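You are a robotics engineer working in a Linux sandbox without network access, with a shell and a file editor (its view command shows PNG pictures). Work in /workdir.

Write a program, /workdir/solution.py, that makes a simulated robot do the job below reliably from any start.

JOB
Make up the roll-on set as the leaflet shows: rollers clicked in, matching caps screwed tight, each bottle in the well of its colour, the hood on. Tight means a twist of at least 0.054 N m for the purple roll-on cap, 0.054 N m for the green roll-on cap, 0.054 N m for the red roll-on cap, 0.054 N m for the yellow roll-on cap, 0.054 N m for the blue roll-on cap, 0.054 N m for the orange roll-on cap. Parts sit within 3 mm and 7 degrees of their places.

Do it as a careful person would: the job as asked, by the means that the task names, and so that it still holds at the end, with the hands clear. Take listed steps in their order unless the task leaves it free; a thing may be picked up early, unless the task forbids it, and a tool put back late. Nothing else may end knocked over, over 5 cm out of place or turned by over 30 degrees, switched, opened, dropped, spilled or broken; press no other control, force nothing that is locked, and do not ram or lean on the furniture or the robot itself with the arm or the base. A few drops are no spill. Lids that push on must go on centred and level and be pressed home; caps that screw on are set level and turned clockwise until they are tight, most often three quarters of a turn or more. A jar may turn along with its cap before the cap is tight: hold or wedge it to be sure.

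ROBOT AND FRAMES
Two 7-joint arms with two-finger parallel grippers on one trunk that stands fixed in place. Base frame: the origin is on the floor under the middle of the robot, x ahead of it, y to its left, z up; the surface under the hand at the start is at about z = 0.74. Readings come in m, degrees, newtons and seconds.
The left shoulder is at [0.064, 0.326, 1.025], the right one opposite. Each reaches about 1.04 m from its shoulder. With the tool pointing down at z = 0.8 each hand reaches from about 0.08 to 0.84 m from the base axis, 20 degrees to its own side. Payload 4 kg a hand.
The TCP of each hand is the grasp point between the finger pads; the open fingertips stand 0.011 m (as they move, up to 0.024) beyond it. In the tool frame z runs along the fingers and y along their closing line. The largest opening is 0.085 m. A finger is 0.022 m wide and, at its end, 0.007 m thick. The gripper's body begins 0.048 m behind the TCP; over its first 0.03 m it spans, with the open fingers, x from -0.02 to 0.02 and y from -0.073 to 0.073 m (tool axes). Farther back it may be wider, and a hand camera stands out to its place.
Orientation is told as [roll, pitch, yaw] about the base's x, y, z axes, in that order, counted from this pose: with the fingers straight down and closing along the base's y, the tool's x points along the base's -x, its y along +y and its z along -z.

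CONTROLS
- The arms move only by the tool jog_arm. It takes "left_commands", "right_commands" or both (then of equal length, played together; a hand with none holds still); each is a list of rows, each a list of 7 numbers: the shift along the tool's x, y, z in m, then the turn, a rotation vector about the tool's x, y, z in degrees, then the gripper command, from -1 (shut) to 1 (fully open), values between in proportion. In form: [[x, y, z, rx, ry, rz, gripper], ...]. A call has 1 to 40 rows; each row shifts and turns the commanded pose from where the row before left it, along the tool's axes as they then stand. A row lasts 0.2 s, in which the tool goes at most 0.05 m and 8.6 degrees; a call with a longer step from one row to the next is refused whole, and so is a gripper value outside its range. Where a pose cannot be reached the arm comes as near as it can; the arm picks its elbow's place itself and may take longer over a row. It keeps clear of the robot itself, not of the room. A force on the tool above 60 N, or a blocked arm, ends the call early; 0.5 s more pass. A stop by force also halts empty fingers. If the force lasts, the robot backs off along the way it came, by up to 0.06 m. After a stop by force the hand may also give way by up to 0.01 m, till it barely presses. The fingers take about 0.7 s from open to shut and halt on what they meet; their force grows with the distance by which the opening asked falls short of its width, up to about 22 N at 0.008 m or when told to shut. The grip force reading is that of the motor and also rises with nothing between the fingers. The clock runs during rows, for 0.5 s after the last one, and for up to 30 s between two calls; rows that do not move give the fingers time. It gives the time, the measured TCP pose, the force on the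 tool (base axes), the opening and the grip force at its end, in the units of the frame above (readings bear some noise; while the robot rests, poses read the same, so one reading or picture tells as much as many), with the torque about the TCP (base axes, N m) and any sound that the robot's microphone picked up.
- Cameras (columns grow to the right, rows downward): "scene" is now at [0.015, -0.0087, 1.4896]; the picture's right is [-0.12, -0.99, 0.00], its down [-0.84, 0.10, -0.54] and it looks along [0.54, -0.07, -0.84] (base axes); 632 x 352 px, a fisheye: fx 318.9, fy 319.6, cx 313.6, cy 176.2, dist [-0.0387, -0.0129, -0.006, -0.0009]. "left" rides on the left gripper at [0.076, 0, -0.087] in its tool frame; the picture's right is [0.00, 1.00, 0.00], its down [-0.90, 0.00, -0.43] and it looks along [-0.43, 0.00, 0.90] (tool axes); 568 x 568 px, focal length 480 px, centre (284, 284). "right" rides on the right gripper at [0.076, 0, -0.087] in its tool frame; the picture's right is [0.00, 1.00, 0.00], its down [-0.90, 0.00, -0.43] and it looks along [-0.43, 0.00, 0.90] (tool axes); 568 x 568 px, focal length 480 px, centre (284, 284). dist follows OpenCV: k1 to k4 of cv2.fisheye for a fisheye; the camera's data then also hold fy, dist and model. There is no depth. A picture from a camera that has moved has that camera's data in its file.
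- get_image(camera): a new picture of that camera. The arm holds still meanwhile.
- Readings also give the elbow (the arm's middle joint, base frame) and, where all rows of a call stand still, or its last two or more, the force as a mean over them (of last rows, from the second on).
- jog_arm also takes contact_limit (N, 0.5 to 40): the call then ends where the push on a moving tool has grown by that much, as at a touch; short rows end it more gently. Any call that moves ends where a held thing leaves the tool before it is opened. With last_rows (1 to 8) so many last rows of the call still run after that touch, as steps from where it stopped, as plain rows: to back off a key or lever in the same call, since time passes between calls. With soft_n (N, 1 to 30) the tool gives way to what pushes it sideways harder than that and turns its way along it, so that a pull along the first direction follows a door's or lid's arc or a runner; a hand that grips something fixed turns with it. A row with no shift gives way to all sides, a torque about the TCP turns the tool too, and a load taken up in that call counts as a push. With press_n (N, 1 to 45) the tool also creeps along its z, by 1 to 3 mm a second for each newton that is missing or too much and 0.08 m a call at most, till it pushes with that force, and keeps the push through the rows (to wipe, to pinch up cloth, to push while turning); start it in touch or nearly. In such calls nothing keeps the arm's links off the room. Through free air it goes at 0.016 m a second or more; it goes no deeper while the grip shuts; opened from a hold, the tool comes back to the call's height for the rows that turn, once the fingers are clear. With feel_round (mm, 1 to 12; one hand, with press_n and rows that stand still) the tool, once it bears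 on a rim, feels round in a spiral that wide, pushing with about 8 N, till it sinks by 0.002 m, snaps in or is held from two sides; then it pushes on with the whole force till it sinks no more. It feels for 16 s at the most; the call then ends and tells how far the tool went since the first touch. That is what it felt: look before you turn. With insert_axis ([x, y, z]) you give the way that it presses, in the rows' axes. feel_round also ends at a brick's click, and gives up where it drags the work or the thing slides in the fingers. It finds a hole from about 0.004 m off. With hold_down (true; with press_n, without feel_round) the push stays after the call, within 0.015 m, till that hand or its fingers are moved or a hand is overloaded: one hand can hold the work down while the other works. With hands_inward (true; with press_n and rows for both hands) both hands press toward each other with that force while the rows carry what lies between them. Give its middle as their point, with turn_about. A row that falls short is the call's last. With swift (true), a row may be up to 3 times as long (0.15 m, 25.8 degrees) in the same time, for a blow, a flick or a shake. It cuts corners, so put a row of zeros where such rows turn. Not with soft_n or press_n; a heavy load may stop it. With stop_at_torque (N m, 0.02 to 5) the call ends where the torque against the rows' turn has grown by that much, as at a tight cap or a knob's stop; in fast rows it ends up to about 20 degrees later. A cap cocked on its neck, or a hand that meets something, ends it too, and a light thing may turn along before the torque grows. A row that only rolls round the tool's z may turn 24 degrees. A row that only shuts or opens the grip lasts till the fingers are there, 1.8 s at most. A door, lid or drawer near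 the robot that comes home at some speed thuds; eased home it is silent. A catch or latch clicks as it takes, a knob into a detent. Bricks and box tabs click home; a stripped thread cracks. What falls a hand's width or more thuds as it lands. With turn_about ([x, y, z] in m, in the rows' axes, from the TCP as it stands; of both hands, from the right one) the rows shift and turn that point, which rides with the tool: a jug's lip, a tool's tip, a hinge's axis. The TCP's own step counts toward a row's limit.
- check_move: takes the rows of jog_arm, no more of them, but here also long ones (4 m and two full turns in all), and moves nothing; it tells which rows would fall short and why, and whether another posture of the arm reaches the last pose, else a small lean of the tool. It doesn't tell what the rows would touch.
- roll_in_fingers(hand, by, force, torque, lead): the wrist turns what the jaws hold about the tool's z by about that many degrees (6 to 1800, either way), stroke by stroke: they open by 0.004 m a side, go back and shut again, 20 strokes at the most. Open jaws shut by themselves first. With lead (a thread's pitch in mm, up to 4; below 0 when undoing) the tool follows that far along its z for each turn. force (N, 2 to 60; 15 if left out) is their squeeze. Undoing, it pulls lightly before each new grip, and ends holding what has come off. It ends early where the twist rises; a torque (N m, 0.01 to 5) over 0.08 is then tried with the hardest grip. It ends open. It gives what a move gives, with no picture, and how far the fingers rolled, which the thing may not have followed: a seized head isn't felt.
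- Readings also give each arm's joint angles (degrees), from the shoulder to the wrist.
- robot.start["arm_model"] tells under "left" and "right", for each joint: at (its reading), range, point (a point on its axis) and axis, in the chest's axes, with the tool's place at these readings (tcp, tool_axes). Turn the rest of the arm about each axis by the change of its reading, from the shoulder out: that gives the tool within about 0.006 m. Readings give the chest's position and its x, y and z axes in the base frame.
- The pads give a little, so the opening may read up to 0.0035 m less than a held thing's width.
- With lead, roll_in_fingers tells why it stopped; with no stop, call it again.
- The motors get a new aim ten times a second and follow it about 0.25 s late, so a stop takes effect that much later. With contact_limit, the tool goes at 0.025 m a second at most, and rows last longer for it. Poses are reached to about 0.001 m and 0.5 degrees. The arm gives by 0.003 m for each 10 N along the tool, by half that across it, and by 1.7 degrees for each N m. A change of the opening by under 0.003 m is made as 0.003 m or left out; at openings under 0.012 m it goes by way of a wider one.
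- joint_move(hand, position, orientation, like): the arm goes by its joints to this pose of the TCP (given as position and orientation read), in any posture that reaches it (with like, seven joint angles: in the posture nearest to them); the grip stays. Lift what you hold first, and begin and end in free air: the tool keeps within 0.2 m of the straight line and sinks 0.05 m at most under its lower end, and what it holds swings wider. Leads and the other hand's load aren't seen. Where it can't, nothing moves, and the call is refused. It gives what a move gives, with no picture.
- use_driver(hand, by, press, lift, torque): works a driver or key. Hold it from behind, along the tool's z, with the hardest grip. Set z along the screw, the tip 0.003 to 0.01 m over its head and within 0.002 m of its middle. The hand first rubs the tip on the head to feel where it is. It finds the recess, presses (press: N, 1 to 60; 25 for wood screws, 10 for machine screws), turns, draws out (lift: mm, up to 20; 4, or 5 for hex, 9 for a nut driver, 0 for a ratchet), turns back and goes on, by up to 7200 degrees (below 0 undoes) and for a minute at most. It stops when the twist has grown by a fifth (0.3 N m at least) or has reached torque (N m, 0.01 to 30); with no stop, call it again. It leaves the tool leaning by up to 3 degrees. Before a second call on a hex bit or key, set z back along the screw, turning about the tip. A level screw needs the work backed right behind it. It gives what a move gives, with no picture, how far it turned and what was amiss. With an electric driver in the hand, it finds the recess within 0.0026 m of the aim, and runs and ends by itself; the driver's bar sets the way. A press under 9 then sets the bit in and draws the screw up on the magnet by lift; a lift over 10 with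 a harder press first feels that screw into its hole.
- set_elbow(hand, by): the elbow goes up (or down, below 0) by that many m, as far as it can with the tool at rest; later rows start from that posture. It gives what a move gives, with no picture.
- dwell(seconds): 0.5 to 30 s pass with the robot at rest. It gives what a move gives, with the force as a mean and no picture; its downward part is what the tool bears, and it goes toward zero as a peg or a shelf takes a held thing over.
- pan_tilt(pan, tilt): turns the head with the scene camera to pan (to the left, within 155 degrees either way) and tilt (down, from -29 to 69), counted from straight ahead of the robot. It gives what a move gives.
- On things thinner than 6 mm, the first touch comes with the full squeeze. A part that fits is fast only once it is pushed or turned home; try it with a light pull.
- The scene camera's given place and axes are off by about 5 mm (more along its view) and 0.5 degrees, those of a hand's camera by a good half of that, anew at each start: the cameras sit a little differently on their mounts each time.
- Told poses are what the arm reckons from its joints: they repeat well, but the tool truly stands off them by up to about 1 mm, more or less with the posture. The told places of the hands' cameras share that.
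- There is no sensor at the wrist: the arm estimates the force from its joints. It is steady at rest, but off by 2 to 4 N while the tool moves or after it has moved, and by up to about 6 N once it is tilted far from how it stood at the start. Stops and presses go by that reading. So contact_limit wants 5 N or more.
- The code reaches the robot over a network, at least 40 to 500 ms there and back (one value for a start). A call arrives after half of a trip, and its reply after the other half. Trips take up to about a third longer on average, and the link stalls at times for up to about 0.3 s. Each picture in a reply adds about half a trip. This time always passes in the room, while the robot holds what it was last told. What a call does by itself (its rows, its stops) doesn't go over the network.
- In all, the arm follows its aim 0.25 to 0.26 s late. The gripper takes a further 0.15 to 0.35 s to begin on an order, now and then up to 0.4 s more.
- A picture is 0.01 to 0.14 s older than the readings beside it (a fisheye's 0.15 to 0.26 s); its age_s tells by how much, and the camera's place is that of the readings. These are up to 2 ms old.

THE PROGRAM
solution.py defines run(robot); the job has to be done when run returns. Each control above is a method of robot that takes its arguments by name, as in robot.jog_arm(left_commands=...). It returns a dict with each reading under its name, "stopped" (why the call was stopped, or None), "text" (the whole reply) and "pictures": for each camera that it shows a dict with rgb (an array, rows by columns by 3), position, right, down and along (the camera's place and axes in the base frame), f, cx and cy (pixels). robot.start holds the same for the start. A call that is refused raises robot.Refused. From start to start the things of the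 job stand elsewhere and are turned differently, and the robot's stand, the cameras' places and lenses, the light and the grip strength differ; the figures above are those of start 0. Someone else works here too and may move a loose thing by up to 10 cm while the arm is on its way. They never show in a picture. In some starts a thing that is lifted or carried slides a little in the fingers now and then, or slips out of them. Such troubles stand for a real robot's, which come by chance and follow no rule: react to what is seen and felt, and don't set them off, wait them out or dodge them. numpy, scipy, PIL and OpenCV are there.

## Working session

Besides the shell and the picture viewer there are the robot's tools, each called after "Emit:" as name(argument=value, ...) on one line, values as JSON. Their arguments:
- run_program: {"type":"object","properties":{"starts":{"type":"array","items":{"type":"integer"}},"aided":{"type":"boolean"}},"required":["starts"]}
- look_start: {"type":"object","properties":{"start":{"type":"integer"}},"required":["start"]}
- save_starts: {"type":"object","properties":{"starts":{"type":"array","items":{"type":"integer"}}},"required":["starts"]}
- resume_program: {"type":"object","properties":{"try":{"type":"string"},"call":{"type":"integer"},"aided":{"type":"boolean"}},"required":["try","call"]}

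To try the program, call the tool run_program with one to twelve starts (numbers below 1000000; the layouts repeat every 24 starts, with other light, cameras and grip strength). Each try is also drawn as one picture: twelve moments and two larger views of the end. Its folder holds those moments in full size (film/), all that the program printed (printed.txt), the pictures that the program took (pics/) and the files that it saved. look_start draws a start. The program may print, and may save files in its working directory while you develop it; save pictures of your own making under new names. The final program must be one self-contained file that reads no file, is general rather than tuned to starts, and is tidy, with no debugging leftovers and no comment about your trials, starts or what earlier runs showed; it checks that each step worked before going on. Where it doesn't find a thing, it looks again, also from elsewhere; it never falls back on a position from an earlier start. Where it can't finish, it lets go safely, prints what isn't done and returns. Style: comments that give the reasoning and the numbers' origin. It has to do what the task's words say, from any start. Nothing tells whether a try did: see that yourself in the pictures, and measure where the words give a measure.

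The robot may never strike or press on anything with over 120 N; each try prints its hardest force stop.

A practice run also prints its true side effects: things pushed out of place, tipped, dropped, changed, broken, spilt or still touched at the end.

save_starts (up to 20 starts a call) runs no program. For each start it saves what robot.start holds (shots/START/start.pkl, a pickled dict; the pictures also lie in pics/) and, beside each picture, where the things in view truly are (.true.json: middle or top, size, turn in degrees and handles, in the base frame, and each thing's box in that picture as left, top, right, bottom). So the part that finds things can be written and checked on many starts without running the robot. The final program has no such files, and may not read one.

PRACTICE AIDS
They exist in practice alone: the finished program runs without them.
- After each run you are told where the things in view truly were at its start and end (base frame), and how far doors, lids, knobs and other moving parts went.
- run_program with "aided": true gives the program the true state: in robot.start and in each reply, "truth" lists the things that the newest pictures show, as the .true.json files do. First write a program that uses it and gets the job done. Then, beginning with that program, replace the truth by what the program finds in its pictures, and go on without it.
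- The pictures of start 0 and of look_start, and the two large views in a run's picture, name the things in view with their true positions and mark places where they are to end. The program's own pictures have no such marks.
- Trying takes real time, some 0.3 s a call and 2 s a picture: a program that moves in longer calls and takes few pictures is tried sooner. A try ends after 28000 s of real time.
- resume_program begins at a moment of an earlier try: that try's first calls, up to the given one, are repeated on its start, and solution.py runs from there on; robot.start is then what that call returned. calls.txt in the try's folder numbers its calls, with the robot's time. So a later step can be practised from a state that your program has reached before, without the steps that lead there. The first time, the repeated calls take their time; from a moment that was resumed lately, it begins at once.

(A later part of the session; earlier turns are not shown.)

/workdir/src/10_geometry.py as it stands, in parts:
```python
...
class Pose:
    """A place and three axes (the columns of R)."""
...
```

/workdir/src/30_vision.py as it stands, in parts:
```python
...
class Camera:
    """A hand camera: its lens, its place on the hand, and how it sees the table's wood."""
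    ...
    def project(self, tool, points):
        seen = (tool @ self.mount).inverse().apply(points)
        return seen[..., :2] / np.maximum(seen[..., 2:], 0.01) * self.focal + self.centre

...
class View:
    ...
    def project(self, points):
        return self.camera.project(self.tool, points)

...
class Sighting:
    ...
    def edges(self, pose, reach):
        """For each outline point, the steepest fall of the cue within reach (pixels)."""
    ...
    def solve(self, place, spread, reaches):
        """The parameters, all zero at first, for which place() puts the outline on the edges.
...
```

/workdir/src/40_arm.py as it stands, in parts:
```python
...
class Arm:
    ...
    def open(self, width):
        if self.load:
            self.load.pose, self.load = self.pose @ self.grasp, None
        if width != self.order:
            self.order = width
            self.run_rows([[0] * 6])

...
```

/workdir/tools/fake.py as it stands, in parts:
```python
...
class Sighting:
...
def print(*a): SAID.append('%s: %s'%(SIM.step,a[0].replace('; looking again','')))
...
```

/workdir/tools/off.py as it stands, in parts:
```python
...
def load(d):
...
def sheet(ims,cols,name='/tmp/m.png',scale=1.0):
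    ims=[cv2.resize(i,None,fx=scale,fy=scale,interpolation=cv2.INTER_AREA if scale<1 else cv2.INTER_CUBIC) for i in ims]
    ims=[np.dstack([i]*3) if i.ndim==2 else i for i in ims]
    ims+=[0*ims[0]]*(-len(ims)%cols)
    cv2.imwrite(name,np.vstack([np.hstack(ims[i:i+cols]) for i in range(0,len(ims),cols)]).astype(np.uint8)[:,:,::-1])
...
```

```bash
cd /workdir; sed -n 250,530p src/60_job.py; cat tools/dev.py
```

```text
            return False
        room, best = self.room, None
        for thing in [thing for thing in room.things if not thing.fitted]:
            gaps = [np.linalg.norm(thing.middle - other.middle) for other in beside if other is not thing]
            if thing.kind == "hood" or min(gaps, default=1) < 0.07:
                room.things.remove(thing)
                without = cost_of_step() + DETOUR
                room.things.append(thing)
                if without < cost:
                    plan = self.plan_aside(thing)
                    if without + plan.cost < cost:
                        best, cost = plan, without + plan.cost
        if best:
            self.put_aside(best)
        return best is not None

    # ------------------------------------------------------------ fitting parts into the set

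    def seat(self, kind, colour):
        """The pose that a part has in the set."""
        plinth = self.need("plinth").pose
        if kind in BOXES:
            return plinth + UP * ((BLOCK_SEAT if kind == "block" else HOOD_SEAT) - TABLE)
        if kind == "bottle":
            return plinth @ Pose([self.wells[colour], 0, BOTTLE_SEAT - TABLE])
        return self.room.fitted("bottle", colour).pose + UP * (BOTTLE_HEIGHT if kind == "roller" else CAP_REST)

    def align_set(self, arm, tool, shape, cue, pose, others=()):
        """Looks at one feature of the set from near the tool's pose and moves the whole set with it; gives that motion."""
        whole = shape is SHAPES["plinth"]
        across, apart = (pose.R @ [0.8, 0.6, 0], 0.14) if whole else (tool.R[:, 1], 0.07)
        sighting = Sighting(arm.view_pair(tool, pose.apply(np.vstack(shape)), across, apart), shape, cue, others)
        found = sighting.refine(pose, 0.006, 2.0 * whole, 0.0005)
        if sighting.contrast(found) < SEEN * 0.6:
            raise Trouble("the set is not where it was")
        motion = level_motion(pose, found)
        self.room.move_set(motion)
        return motion

    def aim_ahead(self, plan):
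        """The block and the hood hide the plinth's ends from the hand that holds them, so it looks beforehand."""
        plinth = self.need("plinth")
        plan.arm.other.park()
        tool = plan.goal @ as_held(plan.thing, plan.grip.pose()).inverse()
        hover = Pose([*plinth.pose.p[:2], TABLE + 0.11], tool.R)
        plan.goal = self.align_set(plan.arm, hover, SHAPES["plinth"], "walnut", plinth.pose, self.besides(plinth)) @ plan.goal

    def aim(self, arm, goal, colour):
        """Looks at the place that the load goes to; gives the goal as it is seen now."""
        room, kind = self.room, arm.load.kind
        tool = goal @ arm.grasp.inverse() + UP * FITS[kind][0]
        if kind == "bottle":
            return self.align_set(arm, tool, WELL, "dark", goal, [t for t in room.all("bottle") if t.fitted]) @ goal
        if kind in ROUND:
            return self.align_set(arm, tool, NECK, "dark", room.fitted("bottle", colour).pose, room.all("roller", colour)) @ goal
        plinth = room.one("plinth")
        views = arm.view_pair(tool, plinth.pose.apply(plinth.points()), goal.R[:, 1], 0.12)
        if Sighting(views, SHAPES["plinth"], "walnut", self.besides(plinth)).contrast(plinth.pose) < SEEN * 0.6:
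            raise Trouble("the set is not where it was")
        return goal

    def lower(self, arm, goal):
        """Sets the load down till it touches. Where that is too high, it is tried again a little to each side."""
        entry, gap = FITS[arm.load.kind]
        tool = goal @ arm.grasp.inverse()
        along, across = self.need("plinth").pose.R.T[:2] * 0.0012
        for count, offset in enumerate((0 * across, across, -across, along, -along, 0 * across)):
            # A block that stops half way may have one end on the rim, unless it stops so wherever it is tried.
            allowed = gap / 2 if arm.load.kind == "block" and count < 5 else gap
            arm.creep(tool + offset + UP * (entry + 0.003))
            # The force reading is rough, so a touch counts only if it comes twice.
            for _ in range(2):
                arm.jog(tool + offset + -0.004 * UP, step=0.002, contact_limit=6)
                if arm.pose.p[2] - tool.p[2] < allowed:
                    return
            arm.shift(UP * 0.008, step=0.004)
        arm.jog(tool + UP * (entry + 0.012), step=0.01)
        raise Trouble(f"the {arm.load} does not go in")

    def set_in(self, arm, goal, colour):
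        thing, snaps = arm.load, self.link.snaps
        arm.step_over(goal @ arm.grasp.inverse() + UP * (FITS[thing.kind][0] + 0.012))
        if thing.kind == "cap":
            # Held upright, a cap shows the camera its top in full light: that settles which end is up.
            lead = open_end_lead([arm.look(at_load=True)], Thing("cap", SLIDING @ arm.grasp))
            if lead < -0.3:
                self.put_down(arm, arm.taken_at)
                return self.weigh_ends(thing, -thing.lead - 2)
        self.lower(arm, goal)
        self.let_go(arm)
        thing.pose, thing.colour, thing.fitted = goal, colour, True
        thing.fast = thing.kind == "roller" and self.link.snaps > snaps

    def plan_fit(self, things, goals, skip):
        """The easiest way to bring one of the things to its place, if need be by way of a roomy spot."""
        best = Plan()
        for thing in things:
            if best.cost > DETOUR:
                best = min(best, plan_move(self.arms, thing, goals, skip, self.shake))
        for thing in things:
            if best.cost > AWKWARD:
                aside = self.plan_aside(thing)
                if aside.cost < best.cost:
                    place, thing.pose = thing.pose, aside.goal
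                    aside.cost += DETOUR + plan_move(self.arms, thing, goals, skip, self.shake).cost
                    thing.pose = place
                    best = min(best, aside)
        return best

    def fit(self, kind, colour):
        """Brings one part to its place, or first does what that needs: a closer look, or making room."""
        room, seat = self.room, self.seat(kind, colour)
        goals = [seat, seat @ standing(0, 0, 0, 180)] if kind == "hood" else [seat]
        below = [thing for thing in room.things if thing.fitted and (thing.colour == colour or kind in BOXES)]
        things = [thing for thing in room.all(kind) if not thing.fitted and thing.colour in (None, colour)]
        if not things:
            raise Trouble(f"the {Thing(kind, None, colour)} is nowhere to be seen")
        if things[0].lead < 0.1 and (kind == "block" or kind == "cap" and things[0].lies):
            self.orient(self.arms[int(things[0].middle[1] < 0)], things[0])
        plan = self.plan_fit(things, goals, below)
        if kind != "hood" and self.make_room(plan.cost, lambda: self.plan_fit(things, goals, below).cost, things):
            return
        if plan.cost == math.inf:
            raise Trouble(f"no hand can bring the {things[0]} to its place")
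        if plan.aside:
            return self.put_aside(plan)
        if kind in BOXES:
            self.aim_ahead(plan)
        if self.pick_up(plan):
            self.set_in(plan.arm, self.aim(plan.arm, plan.goal, colour), colour)

    # ------------------------------------------------------------ making parts fast

    def level_pose(self, arm, point, tilt, opening, skip):
        """The best pose for a level hand that has a point 7 mm behind its fingertips, where the fingers are thin
        enough to go between the bottles. Room is made for it if need be."""
        poses = [Pose(point - level_way(heading) * 0.017, tool_axes(heading, tilt)) for heading in range(-90, 91, 5)]

        def costs():
            return [ending_cost(arm, pose, opening, skip) for pose in poses]

        self.make_room(min(costs()), lambda: min(costs()))
        if min(costs()) == math.inf:
            raise Trouble(f"the {arm.name} hand does not get at the set")
        return poses[np.argmin(costs())]

    def press(self, kind, colour):
        """Presses a roller's ball with the side of the shut fingers. It snaps in at about 19 N."""
        roller = self.room.fitted(kind, colour)
        skip = [roller, self.room.fitted("bottle", colour)]
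        arm = min(self.arms, key=lambda arm: np.linalg.norm(arm.pose.p - roller.pose.p))
        pose = self.level_pose(arm, roller.pose.p + UP * (ROUND[kind][2] + 0.011), 90, 0.0, skip)
        arm.other.park()
        arm.travel(pose + UP * 0.02)
        arm.shut()
        arm.creep(pose + UP * 0.005)
        snaps = self.link.snaps
        for force in (24, 34):
            arm.jog(pose + -0.035 * UP, step=0.0015, contact_limit=force)
            arm.jog(pose + UP * 0.005, step=0.005)
            if self.link.snaps > snaps:
                roller.fast = True
                break
        arm.shift(UP * 0.02)
        if not roller.fast:
            raise Trouble(f"the {roller} did not snap in")

    def turning_plan(self, bottle):
        """The arm that turns a bottle's cap, its pose, and how the bottle is moved for that.
        A hand that points straight down does not reach a far set. The other hand then lifts the bottle
        by 1 mm a degree and leans it toward the robot, about the middle of what stays in the well."""
        for lean in range(0, 13, 2):
            pivot = Pose(bottle.pose.p + UP * (WELL_DEPTH - lean / 1000) / 2, self.need("plinth").pose.R)
            motion = (pivot + UP * lean / 1000) @ Pose([0, 0, 0], turn("x", lean)) @ pivot.inverse()
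            choices = []
            for arm, heading in itertools.product(self.arms, range(0, 360, 15)):
                pose = motion @ Pose(bottle.pose.p + UP * (CAP_REST + 0.0375), tool_axes(heading))
                joints, stretch = arm.chain.posture(pose), arm.chain.stretch(pose + UP * 0.03)
                if joints is not None and stretch < arm.chain.reach - 0.006:
                    choices.append((arm.chain.strain(joints) + (joints[6] / 40) ** 2 + stretch * 50, arm, pose))
            if choices:
                return *min(choices, key=lambda choice: choice[0])[1:], lean, motion
        raise Trouble(f"no hand gets above the {bottle}")

    def tighten(self, kind, colour):
        """One hand holds the bottle from the front while the other turns the cap from above."""
        room = self.room
        bottle, cap = room.fitted("bottle", colour), room.fitted(kind, colour)
        turner, _, lean, _ = self.turning_plan(bottle)
        holder = turner.other
        skip = [thing for thing in room.things if thing.fitted and thing.colour == colour] + [room.one("block")]
        # At this height the pads are 3 mm above the block and 4 mm under the tight cap.
        hold = self.level_pose(holder, bottle.pose.p + UP * (0.037 + lean * 0.0004), 82 - lean, 0.027, skip)
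        holder.other.park()
        holder.open(0.027)
        hold = self.align_set(holder, hold, SHAPES[kind], colour, cap.pose) @ hold
        holder.step_over(hold + -0.06 * hold.R[:, 2])
        holder.feel_along(hold, hold.R[:, 2], 0.04)
        holder.shut()
        if abs(holder.width - GRIPS["bottle"][0]) > 0.003:
            raise Trouble(f"the fingers did not get the {bottle}")
        _, above, _, motion = self.turning_plan(bottle)
        if lean:
            holder.jog(motion @ hold, step=0.002)
        turner.open(0.028)
        above = self.align_set(turner, above, SHAPES[kind], colour, motion @ cap.pose) @ above
        turner.step_over(above + -0.03 * above.R[:, 2])
        turner.feel_along(above, above.R[:, 2], 0.025)
        # The first stop may be a catch in the thread; a second one at once shows that the cap is tight.
        stops = 0
        for _ in range(6):
            reply = self.link.call("roll_in_fingers", hand=turner.name, by=360, force=15, torque=TIGHT, lead=THREAD_PITCH)
            stops = stops + 1 if "torque" in (reply["stopped"] or "") else 0
            if stops == 2:
                break
        turner.order = turner.width
        turner.jog(turner.chain.within_reach(turner.pose + -0.04 * above.R[:, 2]), step=0.01)
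        turner.park()
        if lean:
            holder.jog(hold, step=0.002)
        self.let_go(holder)
        if stops < 2:
            raise Trouble(f"the {cap} does not come tight")
        cap.pose, cap.fast = cap.pose + -CAP_TRAVEL * UP, True

    # ------------------------------------------------------------ the order of work

    def open_steps(self):
        """What is still to do, in the leaflet's order."""
        row = sorted(COLOURS, key=lambda colour: self.wells.get(colour, 0))
        steps = [("fit", "block", None)] + [("fit", "bottle", colour) for colour in row]
        steps += [(action, "roller", colour) for colour in row for action in ("fit", "press")]
        steps += [(action, "cap", colour) for action in ("fit", "tighten") for colour in row]
        steps += [("fit", "hood", None)]
        parts = [self.room.fitted(kind, colour) for _, kind, colour in steps]
        return [step for step, part in zip(steps, parts) if not (part and (step[0] == "fit" or part.fast))]

    def back_off(self):
        """Puts what a hand holds back where it came from, and draws both hands out of the work."""
        for arm in sorted(self.arms, key=lambda arm: -arm.pose.p[2]):
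            try:
                if arm.load:
                    self.put_down(arm, arm.taken_at)
                elif arm.pose.p[2] < TABLE + 0.13:
                    self.let_go(arm)
                arm.park()
            except Trouble as trouble:
                print(trouble)

    def work(self):
        tries, failures, surveyed = collections.Counter(), collections.Counter(), False
        while self.open_steps():
            step = action, kind, colour = self.open_steps()[0]
            tries[step] += 1
            if failures[step] > 5 or tries[step] > 16:
                break
            self.shake = 2.0 * failures[step]
            try:
                if surveyed:
                    getattr(self, action)(kind, colour)
                else:
                    self.survey()
                surveyed = True
            except Trouble as trouble:
                print(f"{trouble}; looking again")
                failures[step] += 1
                surveyed = False
                self.back_off()
        self.back_off()
        for action, kind, colour in self.open_steps():
            print(f"not done: {action} the {Thing(kind, None, colour)}")


def run(robot):
    Job(robot).work()


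# ======================= development wrapper (never part of the final file)
import pickle as _pk, time as _tm, traceback as _tb, sys as _sys
np.set_printoptions(precision=1, suppress=True, linewidth=200)
_run = run; _T0 = _tm.time()
def _truth(r):
    T = (r.get('truth') if isinstance(r, dict) else None) or []
    return T['things'] if isinstance(T, dict) else T
class _Rec:
    def __init__(s, robot):
        s._r = robot; s.Refused = robot.Refused; s.start = robot.start; s.n = 0; s.log = open('log.pkl', 'wb'); s.truth = []; s.t = 0
        _pk.dump(('start', {}, robot.start), s.log)
    def __getattr__(s, name):
        def f(**k):
            s.n += 1
            try: r = getattr(s._r, name)(**k)
            except s.Refused as e:
                _pk.dump((name, k, str(e)), s.log); raise
            _pk.dump((name, k, r), s.log); s.log.flush()
            if name == 'get_image': s.truth = _truth(r)
            s.t = r.get('t', s.t)
            heard = [l for l in r['text'].split('\n') if 'heard' in l]
            if r.get('stopped') or heard:
                h = k.get('hand') or ('left' if 'left_commands' in k else 'right')
                _note('     [%d %s] %s %s z=%.4f F=%s %s' % (s.n, name, (r.get('stopped') or '')[:90], heard or '', r[h + '_position'][2], r[h + '_wrist_force'], r.get('fingers rolled', '')))
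            return r
        return f
_NOTES = None
def _note(text):
    global _NOTES
    _NOTES = _NOTES or open('notes.txt', 'w')
    _NOTES.write(text + '\n'); _NOTES.flush()
_KEY = {'block': 'well block', 'roller': 'insert', 'cap': 'roll-on cap', 'bottle': 'roll-on bottle', 'hood': 'display hood', 'plinth': 'plinth'}
def _err(thing, pose=None):
    t = Thing(thing.kind, pose or thing.pose)
    c = [x for x in REC.truth if _KEY[t.kind] in x['name']]
    if not c: return ''
    x = min(c, key=lambda x: np.linalg.norm(x['centre'] - t.middle))
    e = 1000 * (t.middle - x['centre'])
    return 'err %s' % e + (' yaw %.1f' % (wrap(2 * (t.pose.yaw - x['yaw'])) / 2) if t.kind in BOXES else ' h %.0f' % wrap(heading_of(t.pose.R[:, 2]) - x['yaw']) if t.lies and t.kind == 'cap' else '') + ' tilt %s' % x.get('tilt')
def _hook(cls, name, after=None, before=None):
    f = getattr(cls, name)
    def g(self, *a, **k):
        if before: before(self, *a, **k)
        r = f(self, *a, **k)
        if after: after(self, r, *a, **k)
        return r
    g.__name__ = name
    setattr(cls, name, g)
for _n in ('fit', 'press', 'tighten', 'survey'):
    if hasattr(Job, _n): _hook(Job, _n, before=lambda s, *a, _n=_n, **k: _note('%s %s  (call %d, t=%.0f, real %.0f, cpu %.0f)' % (_n, ' '.join(map(str, a[:2])), REC.n, REC.t, _tm.time() - _T0, _tm.process_time())))
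_hook(Job, 'take_stock', lambda s, r, *a: _note('  stock ' + ', '.join('%s(%.3f,%.3f%s)' % (t, *t.middle[:2], 'L' * int(t.lies)) for t in s.room.things if not t.fitted)))
_hook(Job, 'pick_up', before=lambda s, p: _note('  plan%s %s (%.3f,%.3f) %s %s cost %.1f' % (' ASIDE (%.2f,%.2f)' % tuple(p.goal.p[:2]) if p.aside else '', p.thing, *p.thing.middle[:2], p.arm.name, (p.grip.turned, p.grip.tilt, p.grip.roll), p.cost)))
_hook(Arm, 'feel_table', lambda s, r: _note('  table [%d] %.1f (vision %.1f)' % (REC.n, 1000 * (r - TABLE), _LAST[0])))
_LAST = [0]
_hook(Job, 'locate', lambda s, r, t, v: _LAST.__setitem__(0, 1000 * (t.pose.p[2] - TABLE - ROUND[t.kind][0] * t.lies) if t.kind in ROUND else 0))
_hook(Job, 'locate', lambda s, r, t, v: _note('  locate [%d] %s contrast %.2f %s' % (REC.n, t, sight_of(v, t, s.room.things).contrast(t.pose), _err(t))))
_VP = []; _missed = Job.missed
_oel = open_end_lead
def open_end_lead(views, cap):
    r = _oel(views, cap)
    if len(views) < 3: _note('  lead %.2f' % r)
    return r
_hook(Arm, 'view_pair', lambda s, r, *a: _VP.__setitem__(slice(None), r))
def _al(s, r, arm, tool, shape, cue, pose, others=()):
    p = r @ pose; kind = 'plinth' if shape is SHAPES['plinth'] else 'bottle' if shape is NECK else 'cap' if shape is SHAPES['cap'] else None
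    _note('  align [%d] moved %s yaw %.2f contrast %.2f %s' % (REC.n, 1000 * (p.p - pose.p)[:2], r.yaw, Sighting(_VP, shape, cue, others).contrast(p), _err(Thing(kind, p)) if kind else _err(s.room.one('block'))))
_hook(Job, 'align_set', _al)
def _lk(s, r, at_load=False):
    if at_load and s.load:
        sg = sight_of([r], s.load, []); e = SLIDING @ s.grasp; f = sg.refine(e, 0.004, 10.0); d = SLIDING.inverse() @ f
        _note('  inhand [%d] w=%.4f c0 %.2f c %.2f shift %s spin %.1f | %s' % (REC.n, s.width, sg.contrast(e), sg.contrast(f), 1000 * (d.apply(sg.middle) - s.grasp.apply(sg.middle)), wrap(heading_of((f.R @ e.R.T)[:, 0])), _err(s.load, s.pose @ s.grasp)))
_hook(Arm, 'look', _lk)
_hook(Job, 'missed', before=lambda s, v: _note('  missed %s' % [str(t) for t in _missed(s, v)]))
_hook(Job, 'lower', before=lambda s, arm, *a: arm.load.kind == 'cap' or arm.look(at_load=True))
_hook(Job, 'lower', lambda s, r, arm, goal, *a: _note('  lowered [%d] %s' % (REC.n, 1000 * (arm.pose.p - (goal @ arm.grasp.inverse()).p))))
_ti = Trouble.__init__
def _tr(self, *a): _note('  !! [%d] %s' % (REC.n, a[0])); _ti(self, *a)
Trouble.__init__ = _tr
def _state(job):
    return dict(things=job.room.things, foreign=job.room.foreign, table=job.room.table, wells=job.wells, cams=[(a.camera.mount.p, a.camera.mount.R, a.camera.wood) for a in job.arms])
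def _save(job, *a, **k):
    st = _state(job); st['things'] = [dict(t.__dict__, pose=(t.pose.p, t.pose.R)) for t in st['things']]
    if _save.last is not st['foreign']: _save.last = st['foreign']; _save.n = REC.n; np.save('foreign%d.npy' % REC.n, st['foreign'].astype(np.float16))
    st['foreign'] = 'foreign%d.npy' % _save.n
    _pk.dump(st, open('state%d.pkl' % REC.n, 'wb'))
_save.last = None
for _n in ('fit', 'press', 'tighten'): _hook(Job, _n, before=_save)
def _restore(job, path):
    st = _pk.load(open(path, 'rb')); room = job.room
    for d in st['things']:
        t = Thing(d['kind'], None); t.__dict__.update(d); t.pose = Pose(*d['pose']); room.things.append(t)
    room.foreign = np.load(path.rsplit('/', 1)[0] + '/' + st['foreign']).astype(np.float32); room.table = st['table']; job.wells = st['wells']; job.calibrated = True
    for a, (p, R, w) in zip(job.arms, st['cams']): a.camera.mount = Pose(p, R); a.camera.wood = w
_SAID = []
_print = print
def print(*a): _SAID.append(' '.join(map(str, a))); _note('  > ' + _SAID[-1])
def run(robot):
    global REC
    REC = _Rec(robot)
    try: _run(REC)
    except Exception: _note(_tb.format_exc()); _print(_tb.format_exc()[-200:])
    _print('calls', REC.n, '|', ' | '.join([x[:40] for x in _SAID if 'not done' not in x][:6] + [x for x in _SAID if 'not done' in x][:1]))
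```

```bash
cd /workdir; cat tools/off.py tools/fake.py tools/n.sh tools/mk.sh; cat /tmp/ed.py; cat /tmp/fm.py; ls runs; free -m; nproc; df -h /workdir /tmp
```

```text
import pickle,glob,sys,time,os
for _f in sorted(glob.glob('/workdir/src/*.py')): exec(compile(open(_f).read(),_f,'exec'))
np.set_printoptions(precision=4,suppress=True,linewidth=190)
def readlog(d):
    out=[]
    with open(f'/workdir/runs/{d}/log.pkl','rb') as f:
        while True:
            try: out.append(pickle.load(f))
            except (EOFError,pickle.UnpicklingError): return out
class FakeRobot:
    class Refused(Exception): pass
    def __init__(s,start): s.start=start
def truth_list(r):
    T=(r.get('truth') if isinstance(r,dict) else None) or []
    return T['things'] if isinstance(T,dict) else T
def load(d):
    L=readlog(d); link=Link(FakeRobot(L[0][2])); room=Room(); arms={n:Arm(link,room,n) for n in ('left','right')}
    views=[]; truth={}
    for i,(name,k,r) in enumerate(L):
        if isinstance(r,str): continue
        if 'left_position' in r: link.readings=r
        for t in truth_list(r): truth[(t['name'],)+(tuple(t['centre']) if 'insert' in t['name'] else ())]=t
        if name=='get_image' and k['camera']!='scene':
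            a=arms[k['camera']]; v=View(r['pictures'][a.name]['rgb'],a.camera,a.pose,a.width); v.arm=a.name; v.rgb=r["pictures"][a.name]["rgb"]; v.n=i; v.truth=truth_list(r); v.width=a.width; views.append(v)
    return views,list(truth.values()),arms
def sheet(ims,cols,name='/tmp/m.png',scale=1.0):
    ims=[cv2.resize(i,None,fx=scale,fy=scale,interpolation=cv2.INTER_AREA if scale<1 else cv2.INTER_CUBIC) for i in ims]
    ims=[np.dstack([i]*3) if i.ndim==2 else i for i in ims]
    ims+=[0*ims[0]]*(-len(ims)%cols)
    cv2.imwrite(name,np.vstack([np.hstack(ims[i:i+cols]) for i in range(0,len(ims),cols)]).astype(np.uint8)[:,:,::-1])
def tagged(d):
    V,T,A=load(d); learn_wood(V[:14]); tags={}
    for l in open(f'/workdir/runs/{d}/printed.txt'):
        w=l.split()
        if w and w[0]=='VIEW': tags[int(w[1])]=' '.join(w[2:-4])
    for v in V: v.tag=tags.get(v.n,'survey')
    return V,T,A
def tpose(T,key):
    t=[t for t in T if key in t['name']][0]; return standing(t['centre'][0],t['centre'][1],TABLE,t['yaw'])
def draw(v,shape,pose,im=None,col=(255,0,255)):
    im=v.rgb.copy() if im is None else im
    pts,_=outline(v,shape,pose)
    for u in np.round(v.project(pose.apply(pts))).astype(int)[::2]:
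        if 0<=u[0]<568 and 0<=u[1]<568: im[u[1],u[0]]=col
    return im
def calibrated(d):
    V,T,A=tagged(d)
    for n,a in A.items():
        t=tpose(T,'block'); calibrate(a.camera,[v for v in V if v.tag=='block' and v.arm==n]+facing([v for v in V[:14] if v.arm==n],t.p,2),t)
    return V,T,A
def restore(d,n):
    """job as it was at call n (state saved at or before it); readings at call n"""
    L=readlog(d); job=Job(FakeRobot(L[0][2]))
    ks=sorted(int(f.split('state')[1][:-4]) for f in glob.glob(f'/workdir/runs/{d}/state*.pkl')); k=max([k for k in ks if k<=n] or ks[:1])
    st=pickle.load(open(f'/workdir/runs/{d}/state{k}.pkl','rb')); room=job.room
    for dd in st['things']:
        t=Thing(dd['kind'],None); t.__dict__.update(dd); t.pose=Pose(*dd['pose']); room.things.append(t)
    room.foreign=np.load(f'/workdir/runs/{d}/'+st['foreign']).astype(np.float32); room.table=st['table']; job.wells=st['wells']; job.calibrated=True
    for a,(p,R,w) in zip(job.arms,st['cams']): a.camera.mount=Pose(p,R); a.camera.wood=w
    job.L=L; at(job,n); return job
def at(job,n):
    for name,k,r in job.L[:n+1][::-1]:
        if not isinstance(r,str) and 'left_position' in r: job.link.readings=r; return
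def view(job,n,load=None,at_load=False):
    while job.L[n][0]!='get_image': n-=1
    at(job,n); name,k,r=job.L[n]; a=job.arms[k['camera']=='right']; rgb=r['pictures'][a.name]['rgb']
    v=View(rgb,a.camera,SLIDING if at_load else a.pose,a.width,load); v.rgb=rgb; v.n=n; v.truth=truth_list(r); v.arm=a; v.width=a.width; return v
def views_before(job,n,count):
    out=[]
    while len(out)<count: out.append(view(job,n)); n=out[-1].n-1
    return out[::-1]
def grey(x,lo=0,hi=1): return np.clip((np.nan_to_num(x,nan=lo)-lo)/(hi-lo)*255,0,255).astype(np.uint8)
"""Kinematic dry run of the whole job: fake.py LAYOUT[:SEED] ..."""
exec(open('/workdir/tools/off.py').read())
import copy,traceback
def base_room(k):
    f='/tmp/room%d.pkl'%k
    if not os.path.exists(f):
        V,T,A=tagged('015_start%d'%k); job=Job(FakeRobot(readlog('015_start%d'%k)[0][2])); job.take_stock(V[:14]); r=job.room
        for t in r.things:
            if t.kind in BOXES: t.pose=tpose(T,{'block':'well block'}.get(t.kind,t.kind))
        pickle.dump(([(t.kind,t.colour,t.pose.p,t.pose.R) for t in r.things],r.foreign,r.table,readlog('015_start%d'%k)[0][2]),open(f,'wb'))
    return pickle.load(open(f,'rb'))
def scatter(room,rng):
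    loose=[t for t in room.things if t.kind!='plinth']; pl=room.one('plinth'); room.things=[]
    def place(t,make,gap):
        for _ in range(3000):
            t.pose=make(); pts=t.pose.apply(t.points() if t.kind in ROUND else box_points(BOXES[t.kind],0.012))
            if room.clearance(pts)>gap and room.on_table(pts+[-0.03,0,0]): room.things.append(t); return
        raise SystemExit('no place for %s'%t)
    U=rng.uniform
    place(pl,lambda: standing(U(0.59,0.75),U(-0.18,0.08),TABLE,U(-102,-78)),0.025)
    for t in sorted(loose,key=lambda t:t.kind not in BOXES):
        if t.kind=='hood':
            back=rng.random()<0.7
            place(t,lambda: standing(*(pl.pose.p[:2]+[U(0.08,0.13),U(-0.06,0.06)] if back and rng.random()<0.99 else (U(0.38,0.8),U(-0.3,0.3))),TABLE,U(-105,-75)),0.02)
        elif t.kind=='block': place(t,lambda: standing(U(0.37,0.62),U(-0.2,0.2),TABLE,U(-180,180)),0.02)
        elif t.kind=='bottle': place(t,lambda: standing(U(0.37,0.85),U(-0.15,0.4),TABLE),0.03)
        elif t.kind=='roller': place(t,lambda: lying(U(0.37,0.8),U(-0.45,0.1),TABLE+0.00665,U(-180,180)),0.022)
        else: place(t,lambda: lying(U(0.36,0.78),U(-0.42,0.42),TABLE+0.0098,U(-180,180)),0.022)
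class Sim:
    class Refused(Exception): pass
    def __init__(s,start): s.start=start; s.r={k:copy.deepcopy(v) for k,v in start.items() if k!='pictures'}; s.n=0; s.least=(1,''); s.gap=(1,''); s.warn=collections.Counter(); s.top=0; s.width=None
    def put(s,arm,pose,j):
        s.r=dict(s.r); s.r[arm.name+'_position']=pose.p; s.r[arm.name+'_orientation']=angles_from_axes(pose.R); s.r[arm.name+'_joint angles']=j
    def reply(s,stopped=None,text=''): s.n+=1; return dict(s.r,stopped=stopped,text=text)
    def limbs(s,arm,j,pose):
        e,w,t,a=arm.chain.forward(j); return np.vstack([np.linspace(arm.chain.shoulder,e[0],6),np.linspace(e[0],w[0],8)]),pose.apply(hand_points(round(float(s.r[arm.name+'_width']),3)))
    def check(s,arm,j,pose):
        o=s.job.arms[arm.name=='left']; a,h=s.limbs(arm,j,pose); b,g=s.limbs(o,o.joints,o.pose)
        D=lambda x,y: np.linalg.norm(x[:,None]-y[None],axis=2).min()
        d=min(D(a,b)-0.11,D(a,g[::4])-0.055,D(h[::4],b)-0.055)
        if d<0.15: d=min(d,D(h[::2],g[::2]))
        if d<s.gap[0]: s.gap=(d,s.step)
        if arm.load: s.top=max(s.top,pose.p[2])
    def joint_move(s,hand,position,orientation,like):
        arm=s.job.arms[hand=='right']; pose=Pose(position,axes_from_angles(orientation)); j0=arm.joints
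        for j in np.linspace(j0,like,5)[1:]:
            e,w,t,a=arm.chain.forward(j); s.check(arm,j,Pose(t[0],a[0]))
        s.put(arm,pose,np.array(like)); return s.reply()
    def jog_arm(s,left_commands=None,right_commands=None,contact_limit=None):
        arm=s.job.arms[left_commands is None]; rows=left_commands or right_commands; pose=p0=arm.pose; j=arm.joints; text=''
        for row in rows:
            pose=pose@Pose(row[:3],Rotation.from_rotvec(row[3:6],degrees=True).as_matrix())
        if contact_limit and contact_limit>20: pose=p0+-0.006*UP; text='heard: snap'
        if contact_limit==6: pose=pose+0.003*UP
        if np.linalg.norm(pose.p-p0.p)>1e-5:
            k=arm.chain.posture(pose,j)
            if k is None: s.warn['unreach '+s.step+' '+sys._getframe(4).f_code.co_name]+=1
            elif abs(k-j).max()>75: s.warn['jump '+s.step+' '+sys._getframe(4).f_code.co_name]+=1; j=k
            else: j=k
            s.check(arm,j,pose)
        s.put(arm,pose,j); w=(rows[-1][6]+1)/2*0.085
        s.r[arm.name+'_width']=w if w>0 else (s.width or 0.0) if s.r[arm.name+'_width']>0.0215 else s.r[arm.name+'_width'] if arm.load or s.step.startswith('tighten') else 0.0
        if w==0 and arm.load: s.r[arm.name+'_width']=arm.held_width
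        return s.reply(None,text)
    def roll_in_fingers(s,**k): return s.reply('torque')
class Dry(Job):
    def survey(s):
        s.sim.step='survey'; s.sweep(); s.need('plinth').fitted=True
    def locate(s,thing,views): thing.lead=1.0 if thing.kind=='cap' else thing.lead
    def pick_up(s,plan):
        s.sim.width=plan.grip.width; s.moves.append(str(plan.thing)[:9]+'>' if plan.aside else ''); s.worst=max(s.worst,(round(plan.cost,1),s.sim.step)); return Job.pick_up(s,plan)
    def align_set(s,arm,tool,shape,cue,pose,others=()): return Job.align_set(s,arm,tool,shape,cue,pose,others)
    def fit(s,k,c): s.sim.step='fit %s %s'%(k,c); Job.fit(s,k,c)
    def press(s,k,c): s.sim.step='press '+c; s.sim.width=0; Job.press(s,k,c)
    def tighten(s,k,c): s.sim.step='tighten '+c; s.sim.width=0.02; Job.tighten(s,k,c)
class Sighting:
    def __init__(s,*a): pass
    def refine(s,pose,*a): return pose
    def contrast(s,p): return 1.0
Arm.look=lambda s,at_load=False: 1
Arm.feel_table=lambda s: TABLE
open_end_lead=lambda v,c: 1.0
def read_block(v,b): return dict(zip(COLOURS,WELL_STEPS))
_print=print; SAID=[]
def print(*a): SAID.append('%s: %s'%(SIM.step,a[0].replace('; looking again','')))
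def dry(arg):
    global SIM
    k,seed=(list(map(int,arg.split(':')))+[0])[:2]; things,foreign,table,start=ROOMS[k]
    SIM=Sim(start); job=SIM.job=Dry(SIM); job.sim=SIM; job.moves=[]; job.worst=(0,''); room=job.room; room.foreign,room.table=foreign,table; SAID.clear()
    room.things+=[Thing(kind,Pose(p,R),c) for kind,c,p,R in things]
    for kind,c in [(a,b) for a in ('bottle','cap') for b in COLOURS if not room.one(a,b)]+[('roller',None)]*(6-len(room.all('roller'))):
        t=Thing(kind,standing(0,0,TABLE),c); t.pose=Job.free_places(job,t)[0]; room.things.append(t)
    pl=room.one('plinth')
    if pl.pose.R[1,0]>0: pl.pose=pl.pose@standing(0,0,0,180)
    if seed: scatter(room,np.random.default_rng(seed*100+k))
    t0=time.process_time(); job.first={str(t):t.middle for t in room.things}
    try: job.work()
    except Exception: _print(traceback.format_exc()[-600:])
    _print(arg,'set(%.2f,%.2f)'%tuple(pl.pose.p[:2]),'OK' if not job.open_steps() else 'FAIL','%.0fs'%(time.process_time()-t0),SIM.n,'aside:',''.join(job.moves),'worst',float(job.worst[0]),job.worst[1],'| arms %.3f %s'%SIM.gap,dict(list(SIM.warn.items())[:3]) or '',list(dict.fromkeys(x for x in SAID if 'not done' not in x))[:3] or '',flush=True)
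    return job
ROOMS={k:pickle.load(open('/tmp/room%d.pkl'%k,'rb')) for k in range(12) if os.path.exists('/tmp/room%d.pkl'%k)}
if __name__=='__main__':
    for a in sys.argv[1:]: dry(a)
#!/bin/bash
# n.sh RUN [grep -v pattern]
grep -v "stock${2:+\|$2}" /workdir/runs/$1/notes.txt | sed 's/stopped in row \([0-9]*\) (\(.\)[a-z]* hand): the force on the tool changed by as much as was asked; the[ a-z]*/touch r\1 /; s/  */ /g; s/\[ /[/g' | cut -c1-150
#!/bin/bash
cd /workdir; cat src/*.py tools/dev.py > solution.py; python -m py_compile solution.py && echo built; date
def sub(path, pairs):
    path='/workdir/'+path; s=open(path).read()
    for a,b in pairs:
        assert s.count(a)==1, (path,a,s.count(a))
        s=s.replace(a,b)
    open(path,'w').write(s)
def between(path, a, b, new):
    path='/workdir/'+path; s=open(path).read(); i=s.index(a); j=s.index(b,i+1) if b else len(s)
    open(path,'w').write(s[:i]+new+s[j:])
exec(open('/workdir/tools/off.py').read())
out=[]
for d in sorted(os.listdir('runs')):
    if d[:3]<'019' or not glob.glob(f'runs/{d}/state*.pkl'): continue
    try: job=restore(d,0)
    except Exception as e: print(d,e); continue
    L=job.L; told=Job(FakeRobot(L[0][2])); ns=[i for i,l in enumerate(L) if l[0]=='get_image'][:21]
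    for a,t in zip(job.arms,told.arms):
        im=np.mean([L[n][2]['pictures'][a.name]['rgb'] for n in ns if L[n][1]['camera']==a.name and L[n][2][a.name+'_width']>0.084],0)
        out.append((d,a.name,im.astype(np.float32),a.camera.mount.p,a.camera.mount.R,t.camera.mount.p,t.camera.mount.R,a.camera.focal,a.camera.centre,a.camera.wood))
pickle.dump(out,open('/tmp/fingers.pkl','wb')); print(len(out))
im=out[-1][2]; sheet([np.clip(im[350:568,:160]*2,0,255).astype(np.uint8),np.clip(out[-5][2][350:568,:160]*2,0,255).astype(np.uint8)],2,scale=3)
002_start1
003_start0
004_start0
005_start0
006_start0
007_start0
008_start0
009_start0
010_start0
011_start0
012_start0
013_start0
014_start0
015_start0
015_start1
015_start10
015_start11
015_start2
015_start3
015_start4
015_start5
015_start6
015_start7
015_start8
015_start9
016_start0
016_start1
016_start11
016_start3
016_start6
016_start7
016_start9
017_start2
018_start2
019_start10
019_start2
019_start5
020_start0
020_start10
020_start2
020_start5
020_start6
020_start9
021_start0
021_start10
021_start2
021_start5
021_start6
021_start9
022_start1
022_start11
022_start2
022_start3
022_start4
022_start6
022_start8
022_start9
               total        used        free      shared  buff/cache   available
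Mem:            3984         350        3449          13         411        3634
Swap:              0           0           0
2
Filesystem      Size  Used Avail Use% Mounted on
/dev/vda        252G  9.1G   73G  12% /
/dev/vda        252G  9.1G   73G  12% /
```

```bash
cd /workdir; ls runs/022_start2 | head -20; ls runs/022_start2/film; sed -i "s/ and L\[n\]\[2\]\[a.name+'_width'\]>0.084//" /tmp/fm.py; OMP_NUM_THREADS=1 python /tmp/fm.py
```

```text
calls.txt
film
film.png
foreign102.npy
foreign1192.npy
foreign441.npy
log.pkl
notes.txt
pics
printed.txt
solution.py
state102.pkl
state1034.pkl
state1071.pkl
state1192.pkl
state1229.pkl
state1278.pkl
state1315.pkl
state1356.pkl
state1393.pkl
00_0s.png
01_61s.png
02_111s.png
03_305s.png
04_479s.png
05_728s.png
06_1022s.png
07_1256s.png
08_1548s.png
09_2111s.png
10_2632s.png
11_3206s.png
36
```

View /workdir/start0/pics/000_scene.png

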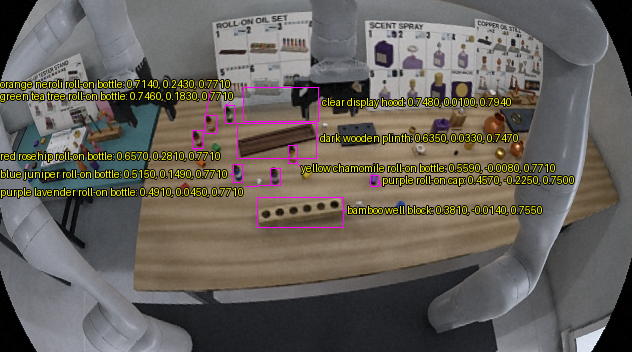

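View /tmp/m.png

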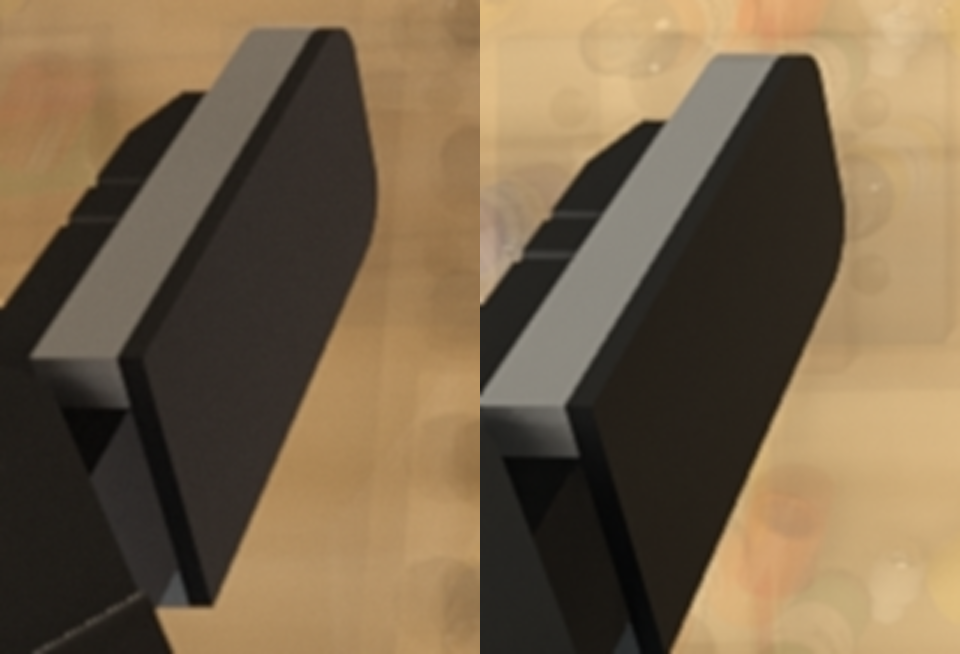

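View /workdir/runs/022_start2/film.png

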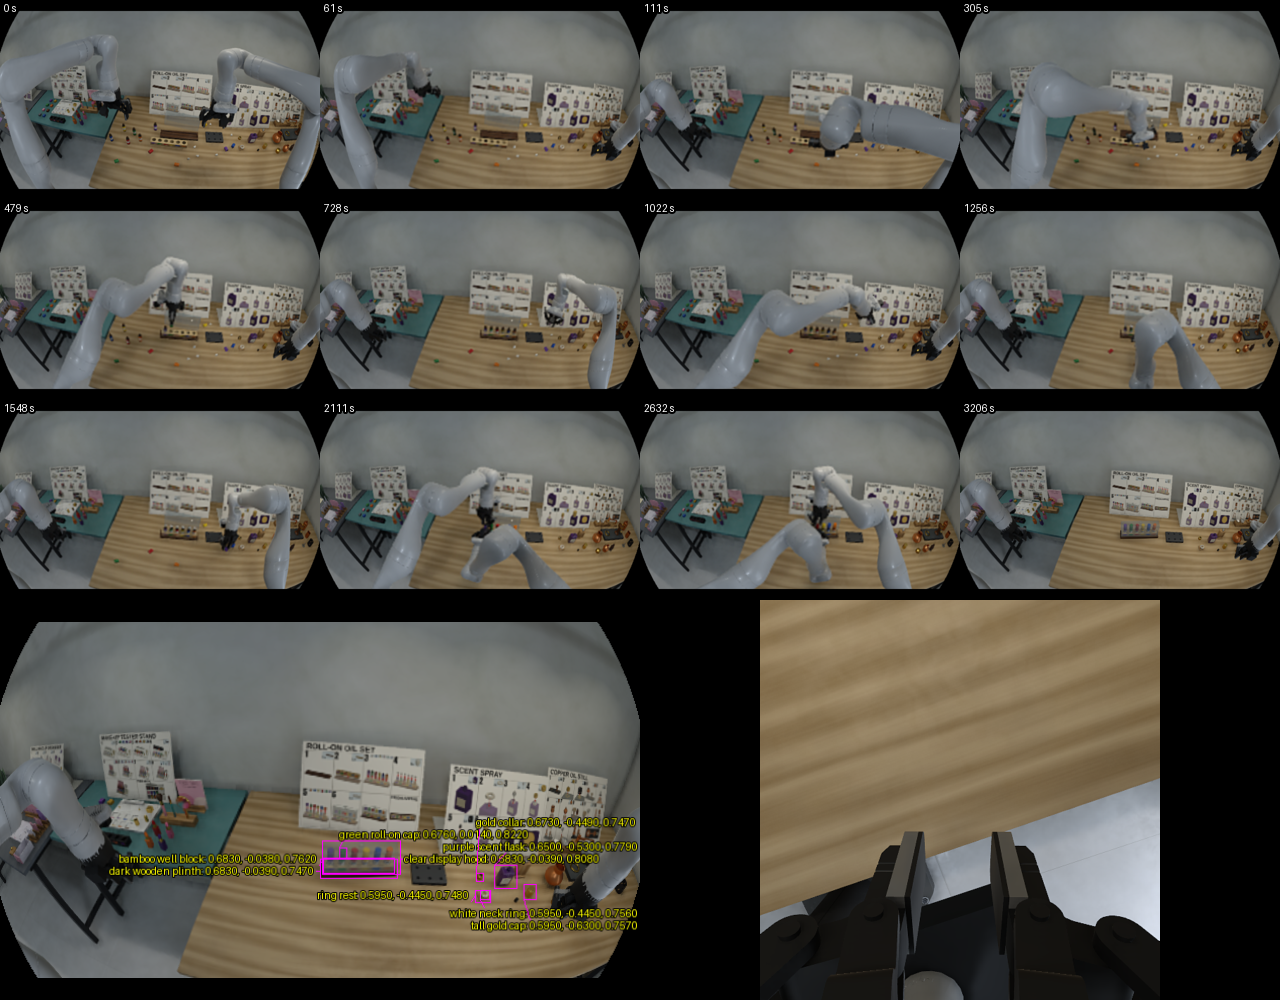

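```bash
cd /workdir; cat > /tmp/pf.py <<'E'
exec(open('/workdir/tools/off.py').read())
D=pickle.load(open('/tmp/fingers.pkl','rb'))
def pads(t=0.0016,r=0.005,tip=0.0103,half=0.0425,length=0.0375,w=0.011):
    a=np.radians(np.arange(0,91,15)); corner=np.c_[w-r+r*np.cos(a),tip-r+r*np.sin(a)]
    side=np.r_[corner,[[w,tip-length]]]; side=np.r_[side,side*[-1,1]]
    return [np.array([[x,s*y,z] for x,z in side for y in (half,half+t)]) for s in (1,-1)]
class PV(View):
    def __init__(s,rgb,camera):
        s.camera,s.tool=camera,Pose([0,0,0]); s.im=-cv2.GaussianBlur(rgb.mean(2),(0,0),0.6).astype(np.float32); s.rgb=np.clip(rgb*2,0,255).astype(np.uint8)
    def cue(s,name): return s.im
def cam(d,cal=True):
    c=Camera(Pose(d[3],d[4]) if cal else Pose(d[5],d[6]),dict(f=d[7],cx=d[8][0]+.5,cy=d[8][1]+.5,rgb=d[2])); return c
def fit(d,shape,cal=True,reaches=(12,8,4,2,2)):
    c=cam(d,cal); v=PV(d[2],c); sg=Sighting([v],shape,'x'); m=c.mount; I=Pose([0,0,0])
    def place(x): c.mount=m+x; return I
    x=sg.solve(place,[0.01]*3,reaches); place(x)
    e=sg.edges(I,2)[0]; res=((v.project(e[1])-e[3])*e[2]).sum(1)
    return x,v,e,res
if __name__=='__main__':
    X=[]
    for d in D:
        x,v,e,res=fit(d,pads()); X.append(x); w=e[4]/e[4].max()
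        print(d[0],d[1],'f %.1f'%d[7],'cal-told',1000*(d[3]-d[5]),'fing-cal',1000*x,'rms %.2f'%np.sqrt((res**2*w).sum()/w.sum()))
    print(1000*np.mean(X,0),1000*np.std(X,0))
    ims=[]
    for d in (D[-1],D[-5]):
        x,v,e,res=fit(d,pads()); im=cv2.resize(v.rgb,None,fx=4,fy=4,interpolation=cv2.INTER_CUBIC)
        for u,t,w in zip(v.project(e[1]),e[3],e[4]/e[4].max()):
            cv2.circle(im,tuple(np.round(u*4+1.5).astype(int)),1,(255,0,255),-1)
            if w>0.3: cv2.circle(im,tuple(np.round(t*4+1.5).astype(int)),1,(0,255,0),-1)
        ims+=[im[1360:,:640]]
    sheet(ims,2)
E
OMP_NUM_THREADS=1 python /tmp/pf.py
```

```text
020_start0 left f 480.4 cal-told [-1.6169  1.7219  3.779 ] fing-cal [-0.3537  0.3594 -0.6047] rms 0.64
020_start0 right f 480.4 cal-told [ 1.2159  1.7483 -0.8077] fing-cal [-0.7432  0.3845 -0.7096] rms 0.65
020_start10 left f 480.4 cal-told [-0.2625  2.5366  3.0288] fing-cal [-1.069  -0.0863 -0.5682] rms 0.46
020_start10 right f 480.4 cal-told [-1.6354 -1.0657  2.8469] fing-cal [-1.1688  0.0572  0.1746] rms 0.44
020_start2 left f 480.4 cal-told [-0.5039  2.4274  1.2365] fing-cal [-0.9094  0.134  -1.7143] rms 0.49
020_start2 right f 480.4 cal-told [-1.5935 -0.0426  3.095 ] fing-cal [-0.8328  0.0192 -0.5928] rms 0.61
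020_start5 left f 480.4 cal-told [ 1.6531 -0.873  -4.3675] fing-cal [-0.9164 -0.2104 -0.1554] rms 0.45
020_start5 right f 480.4 cal-told [2.5344 0.0649 1.1909] fing-cal [-0.9756  0.0775 -0.7794] rms 0.55
020_start6 left f 480.4 cal-told [ 2.8479  2.3557 -8.2401] fing-cal [-0.9179 -0.1949  0.1413] rms 0.45
020_start6 right f 480.4 cal-told [ 1.0284 -1.6415 -0.9898] fing-cal [-0.9167 -0.1744  0.0071] rms 0.49
020_start9 left f 480.4 cal-told [ 2.9305  0.3241 -0.9984] fing-cal [-1.1611  0.1516  0.041 ] rms 0.48
020_start9 right f 480.4 cal-told [ 1.6858 -1.8481 -1.2777] fing-cal [-1.0999  0.2353 -0.4124] rms 0.57
021_start0 left f 480.4 cal-told [-1.1917  1.825   4.1025] fing-cal [-0.6312  0.2316 -0.8034] rms 0.57
021_start0 right f 480.4 cal-told [ 0.9581  2.0866 -0.8137] fing-cal [-0.5982  0.1554 -0.7805] rms 0.63
021_start10 left f 480.4 cal-told [-0.2848  2.5706  3.3099] fing-cal [-0.9533  0.0205 -0.7307] rms 0.47
021_start10 right f 480.4 cal-told [-1.4784 -0.4444  2.6496] fing-cal [-1.2755 -0.3611  0.4088] rms 0.47
021_start2 left f 480.4 cal-told [-0.4073  2.986   1.7514] fing-cal [-0.9088 -0.2333 -2.1046] rms 0.49
021_start2 right f 480.4 cal-told [-1.742  -0.1963  3.0361] fing-cal [-0.724   0.0424 -0.5861] rms 0.60
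021_start5 left f 480.4 cal-told [ 1.6818 -1.3554 -4.1984] fing-cal [-0.9286  0.0926 -0.3052] rms 0.43
021_start5 right f 480.4 cal-told [ 2.3869 -0.3139  1.0232] fing-cal [-0.9009  0.3495 -0.699 ] rms 0.58
021_start6 left f 480.4 cal-told [ 2.9053  1.9138 -8.0514] fing-cal [-0.8873  0.0113  0.0427] rms 0.44
021_start6 right f 480.4 cal-told [ 1.1554 -1.5613 -0.7505] fing-cal [-1.0129 -0.2294 -0.1964] rms 0.49
021_start9 left f 480.4 cal-told [ 2.9414  0.4679 -1.3279] fing-cal [-1.2416  0.0818  0.3047] rms 0.46
021_start9 right f 480.4 cal-told [ 1.781  -2.3305 -1.6434] fing-cal [-1.2433  0.4443 -0.0811] rms 0.60
022_start11 left f 480.4 cal-told [ 0.3126  0.7973 -3.3822] fing-cal [-0.0733  0.1626 -1.0853] rms 0.61
022_start11 right f 480.4 cal-told [-3.2078  0.9516  2.374 ] fing-cal [-0.3613  0.1132 -0.9303] rms 0.49
022_start2 left f 480.4 cal-told [-0.4818  2.9809  1.3065] fing-cal [-0.9275 -0.2124 -1.7667] rms 0.50
022_start2 right f 480.4 cal-told [-2.0253 -0.1358  2.6439] fing-cal [-0.576   0.0145 -0.3238] rms 0.56
022_start3 left f 480.4 cal-told [2.5426 0.6505 5.1576] fing-cal [-0.8124 -0.3912 -1.1073] rms 0.36
022_start3 right f 480.4 cal-told [-0.3814 -0.9623  3.7466] fing-cal [-0.6923 -0.2606 -0.7491] rms 0.28
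022_start4 left f 480.4 cal-told [ 1.0402  4.0504 -3.741 ] fing-cal [-0.6258 -0.2789 -0.7455] rms 0.42
022_start4 right f 480.4 cal-told [ 1.1532 -0.4151  2.3203] fing-cal [-0.8054  0.4125 -0.7629] rms 0.63
022_start8 left f 480.4 cal-told [1.8876 0.3561 1.2576] fing-cal [-0.8379  0.1127 -1.4931] rms 0.53
022_start8 right f 480.4 cal-told [ 3.3661  0.5613 -1.456 ] fing-cal [-0.9332  0.0917 -2.023 ] rms 0.43
022_start9 left f 480.4 cal-told [ 3.0461  0.486  -1.1703] fing-cal [-1.3043  0.111   0.1973] rms 0.46
022_start9 right f 480.4 cal-told [ 1.6411 -1.9543 -1.7178] fing-cal [-1.1206  0.2626 -0.04  ] rms 0.55
[-0.8733  0.0416 -0.5981] [0.2654 0.2204 0.6338]
```

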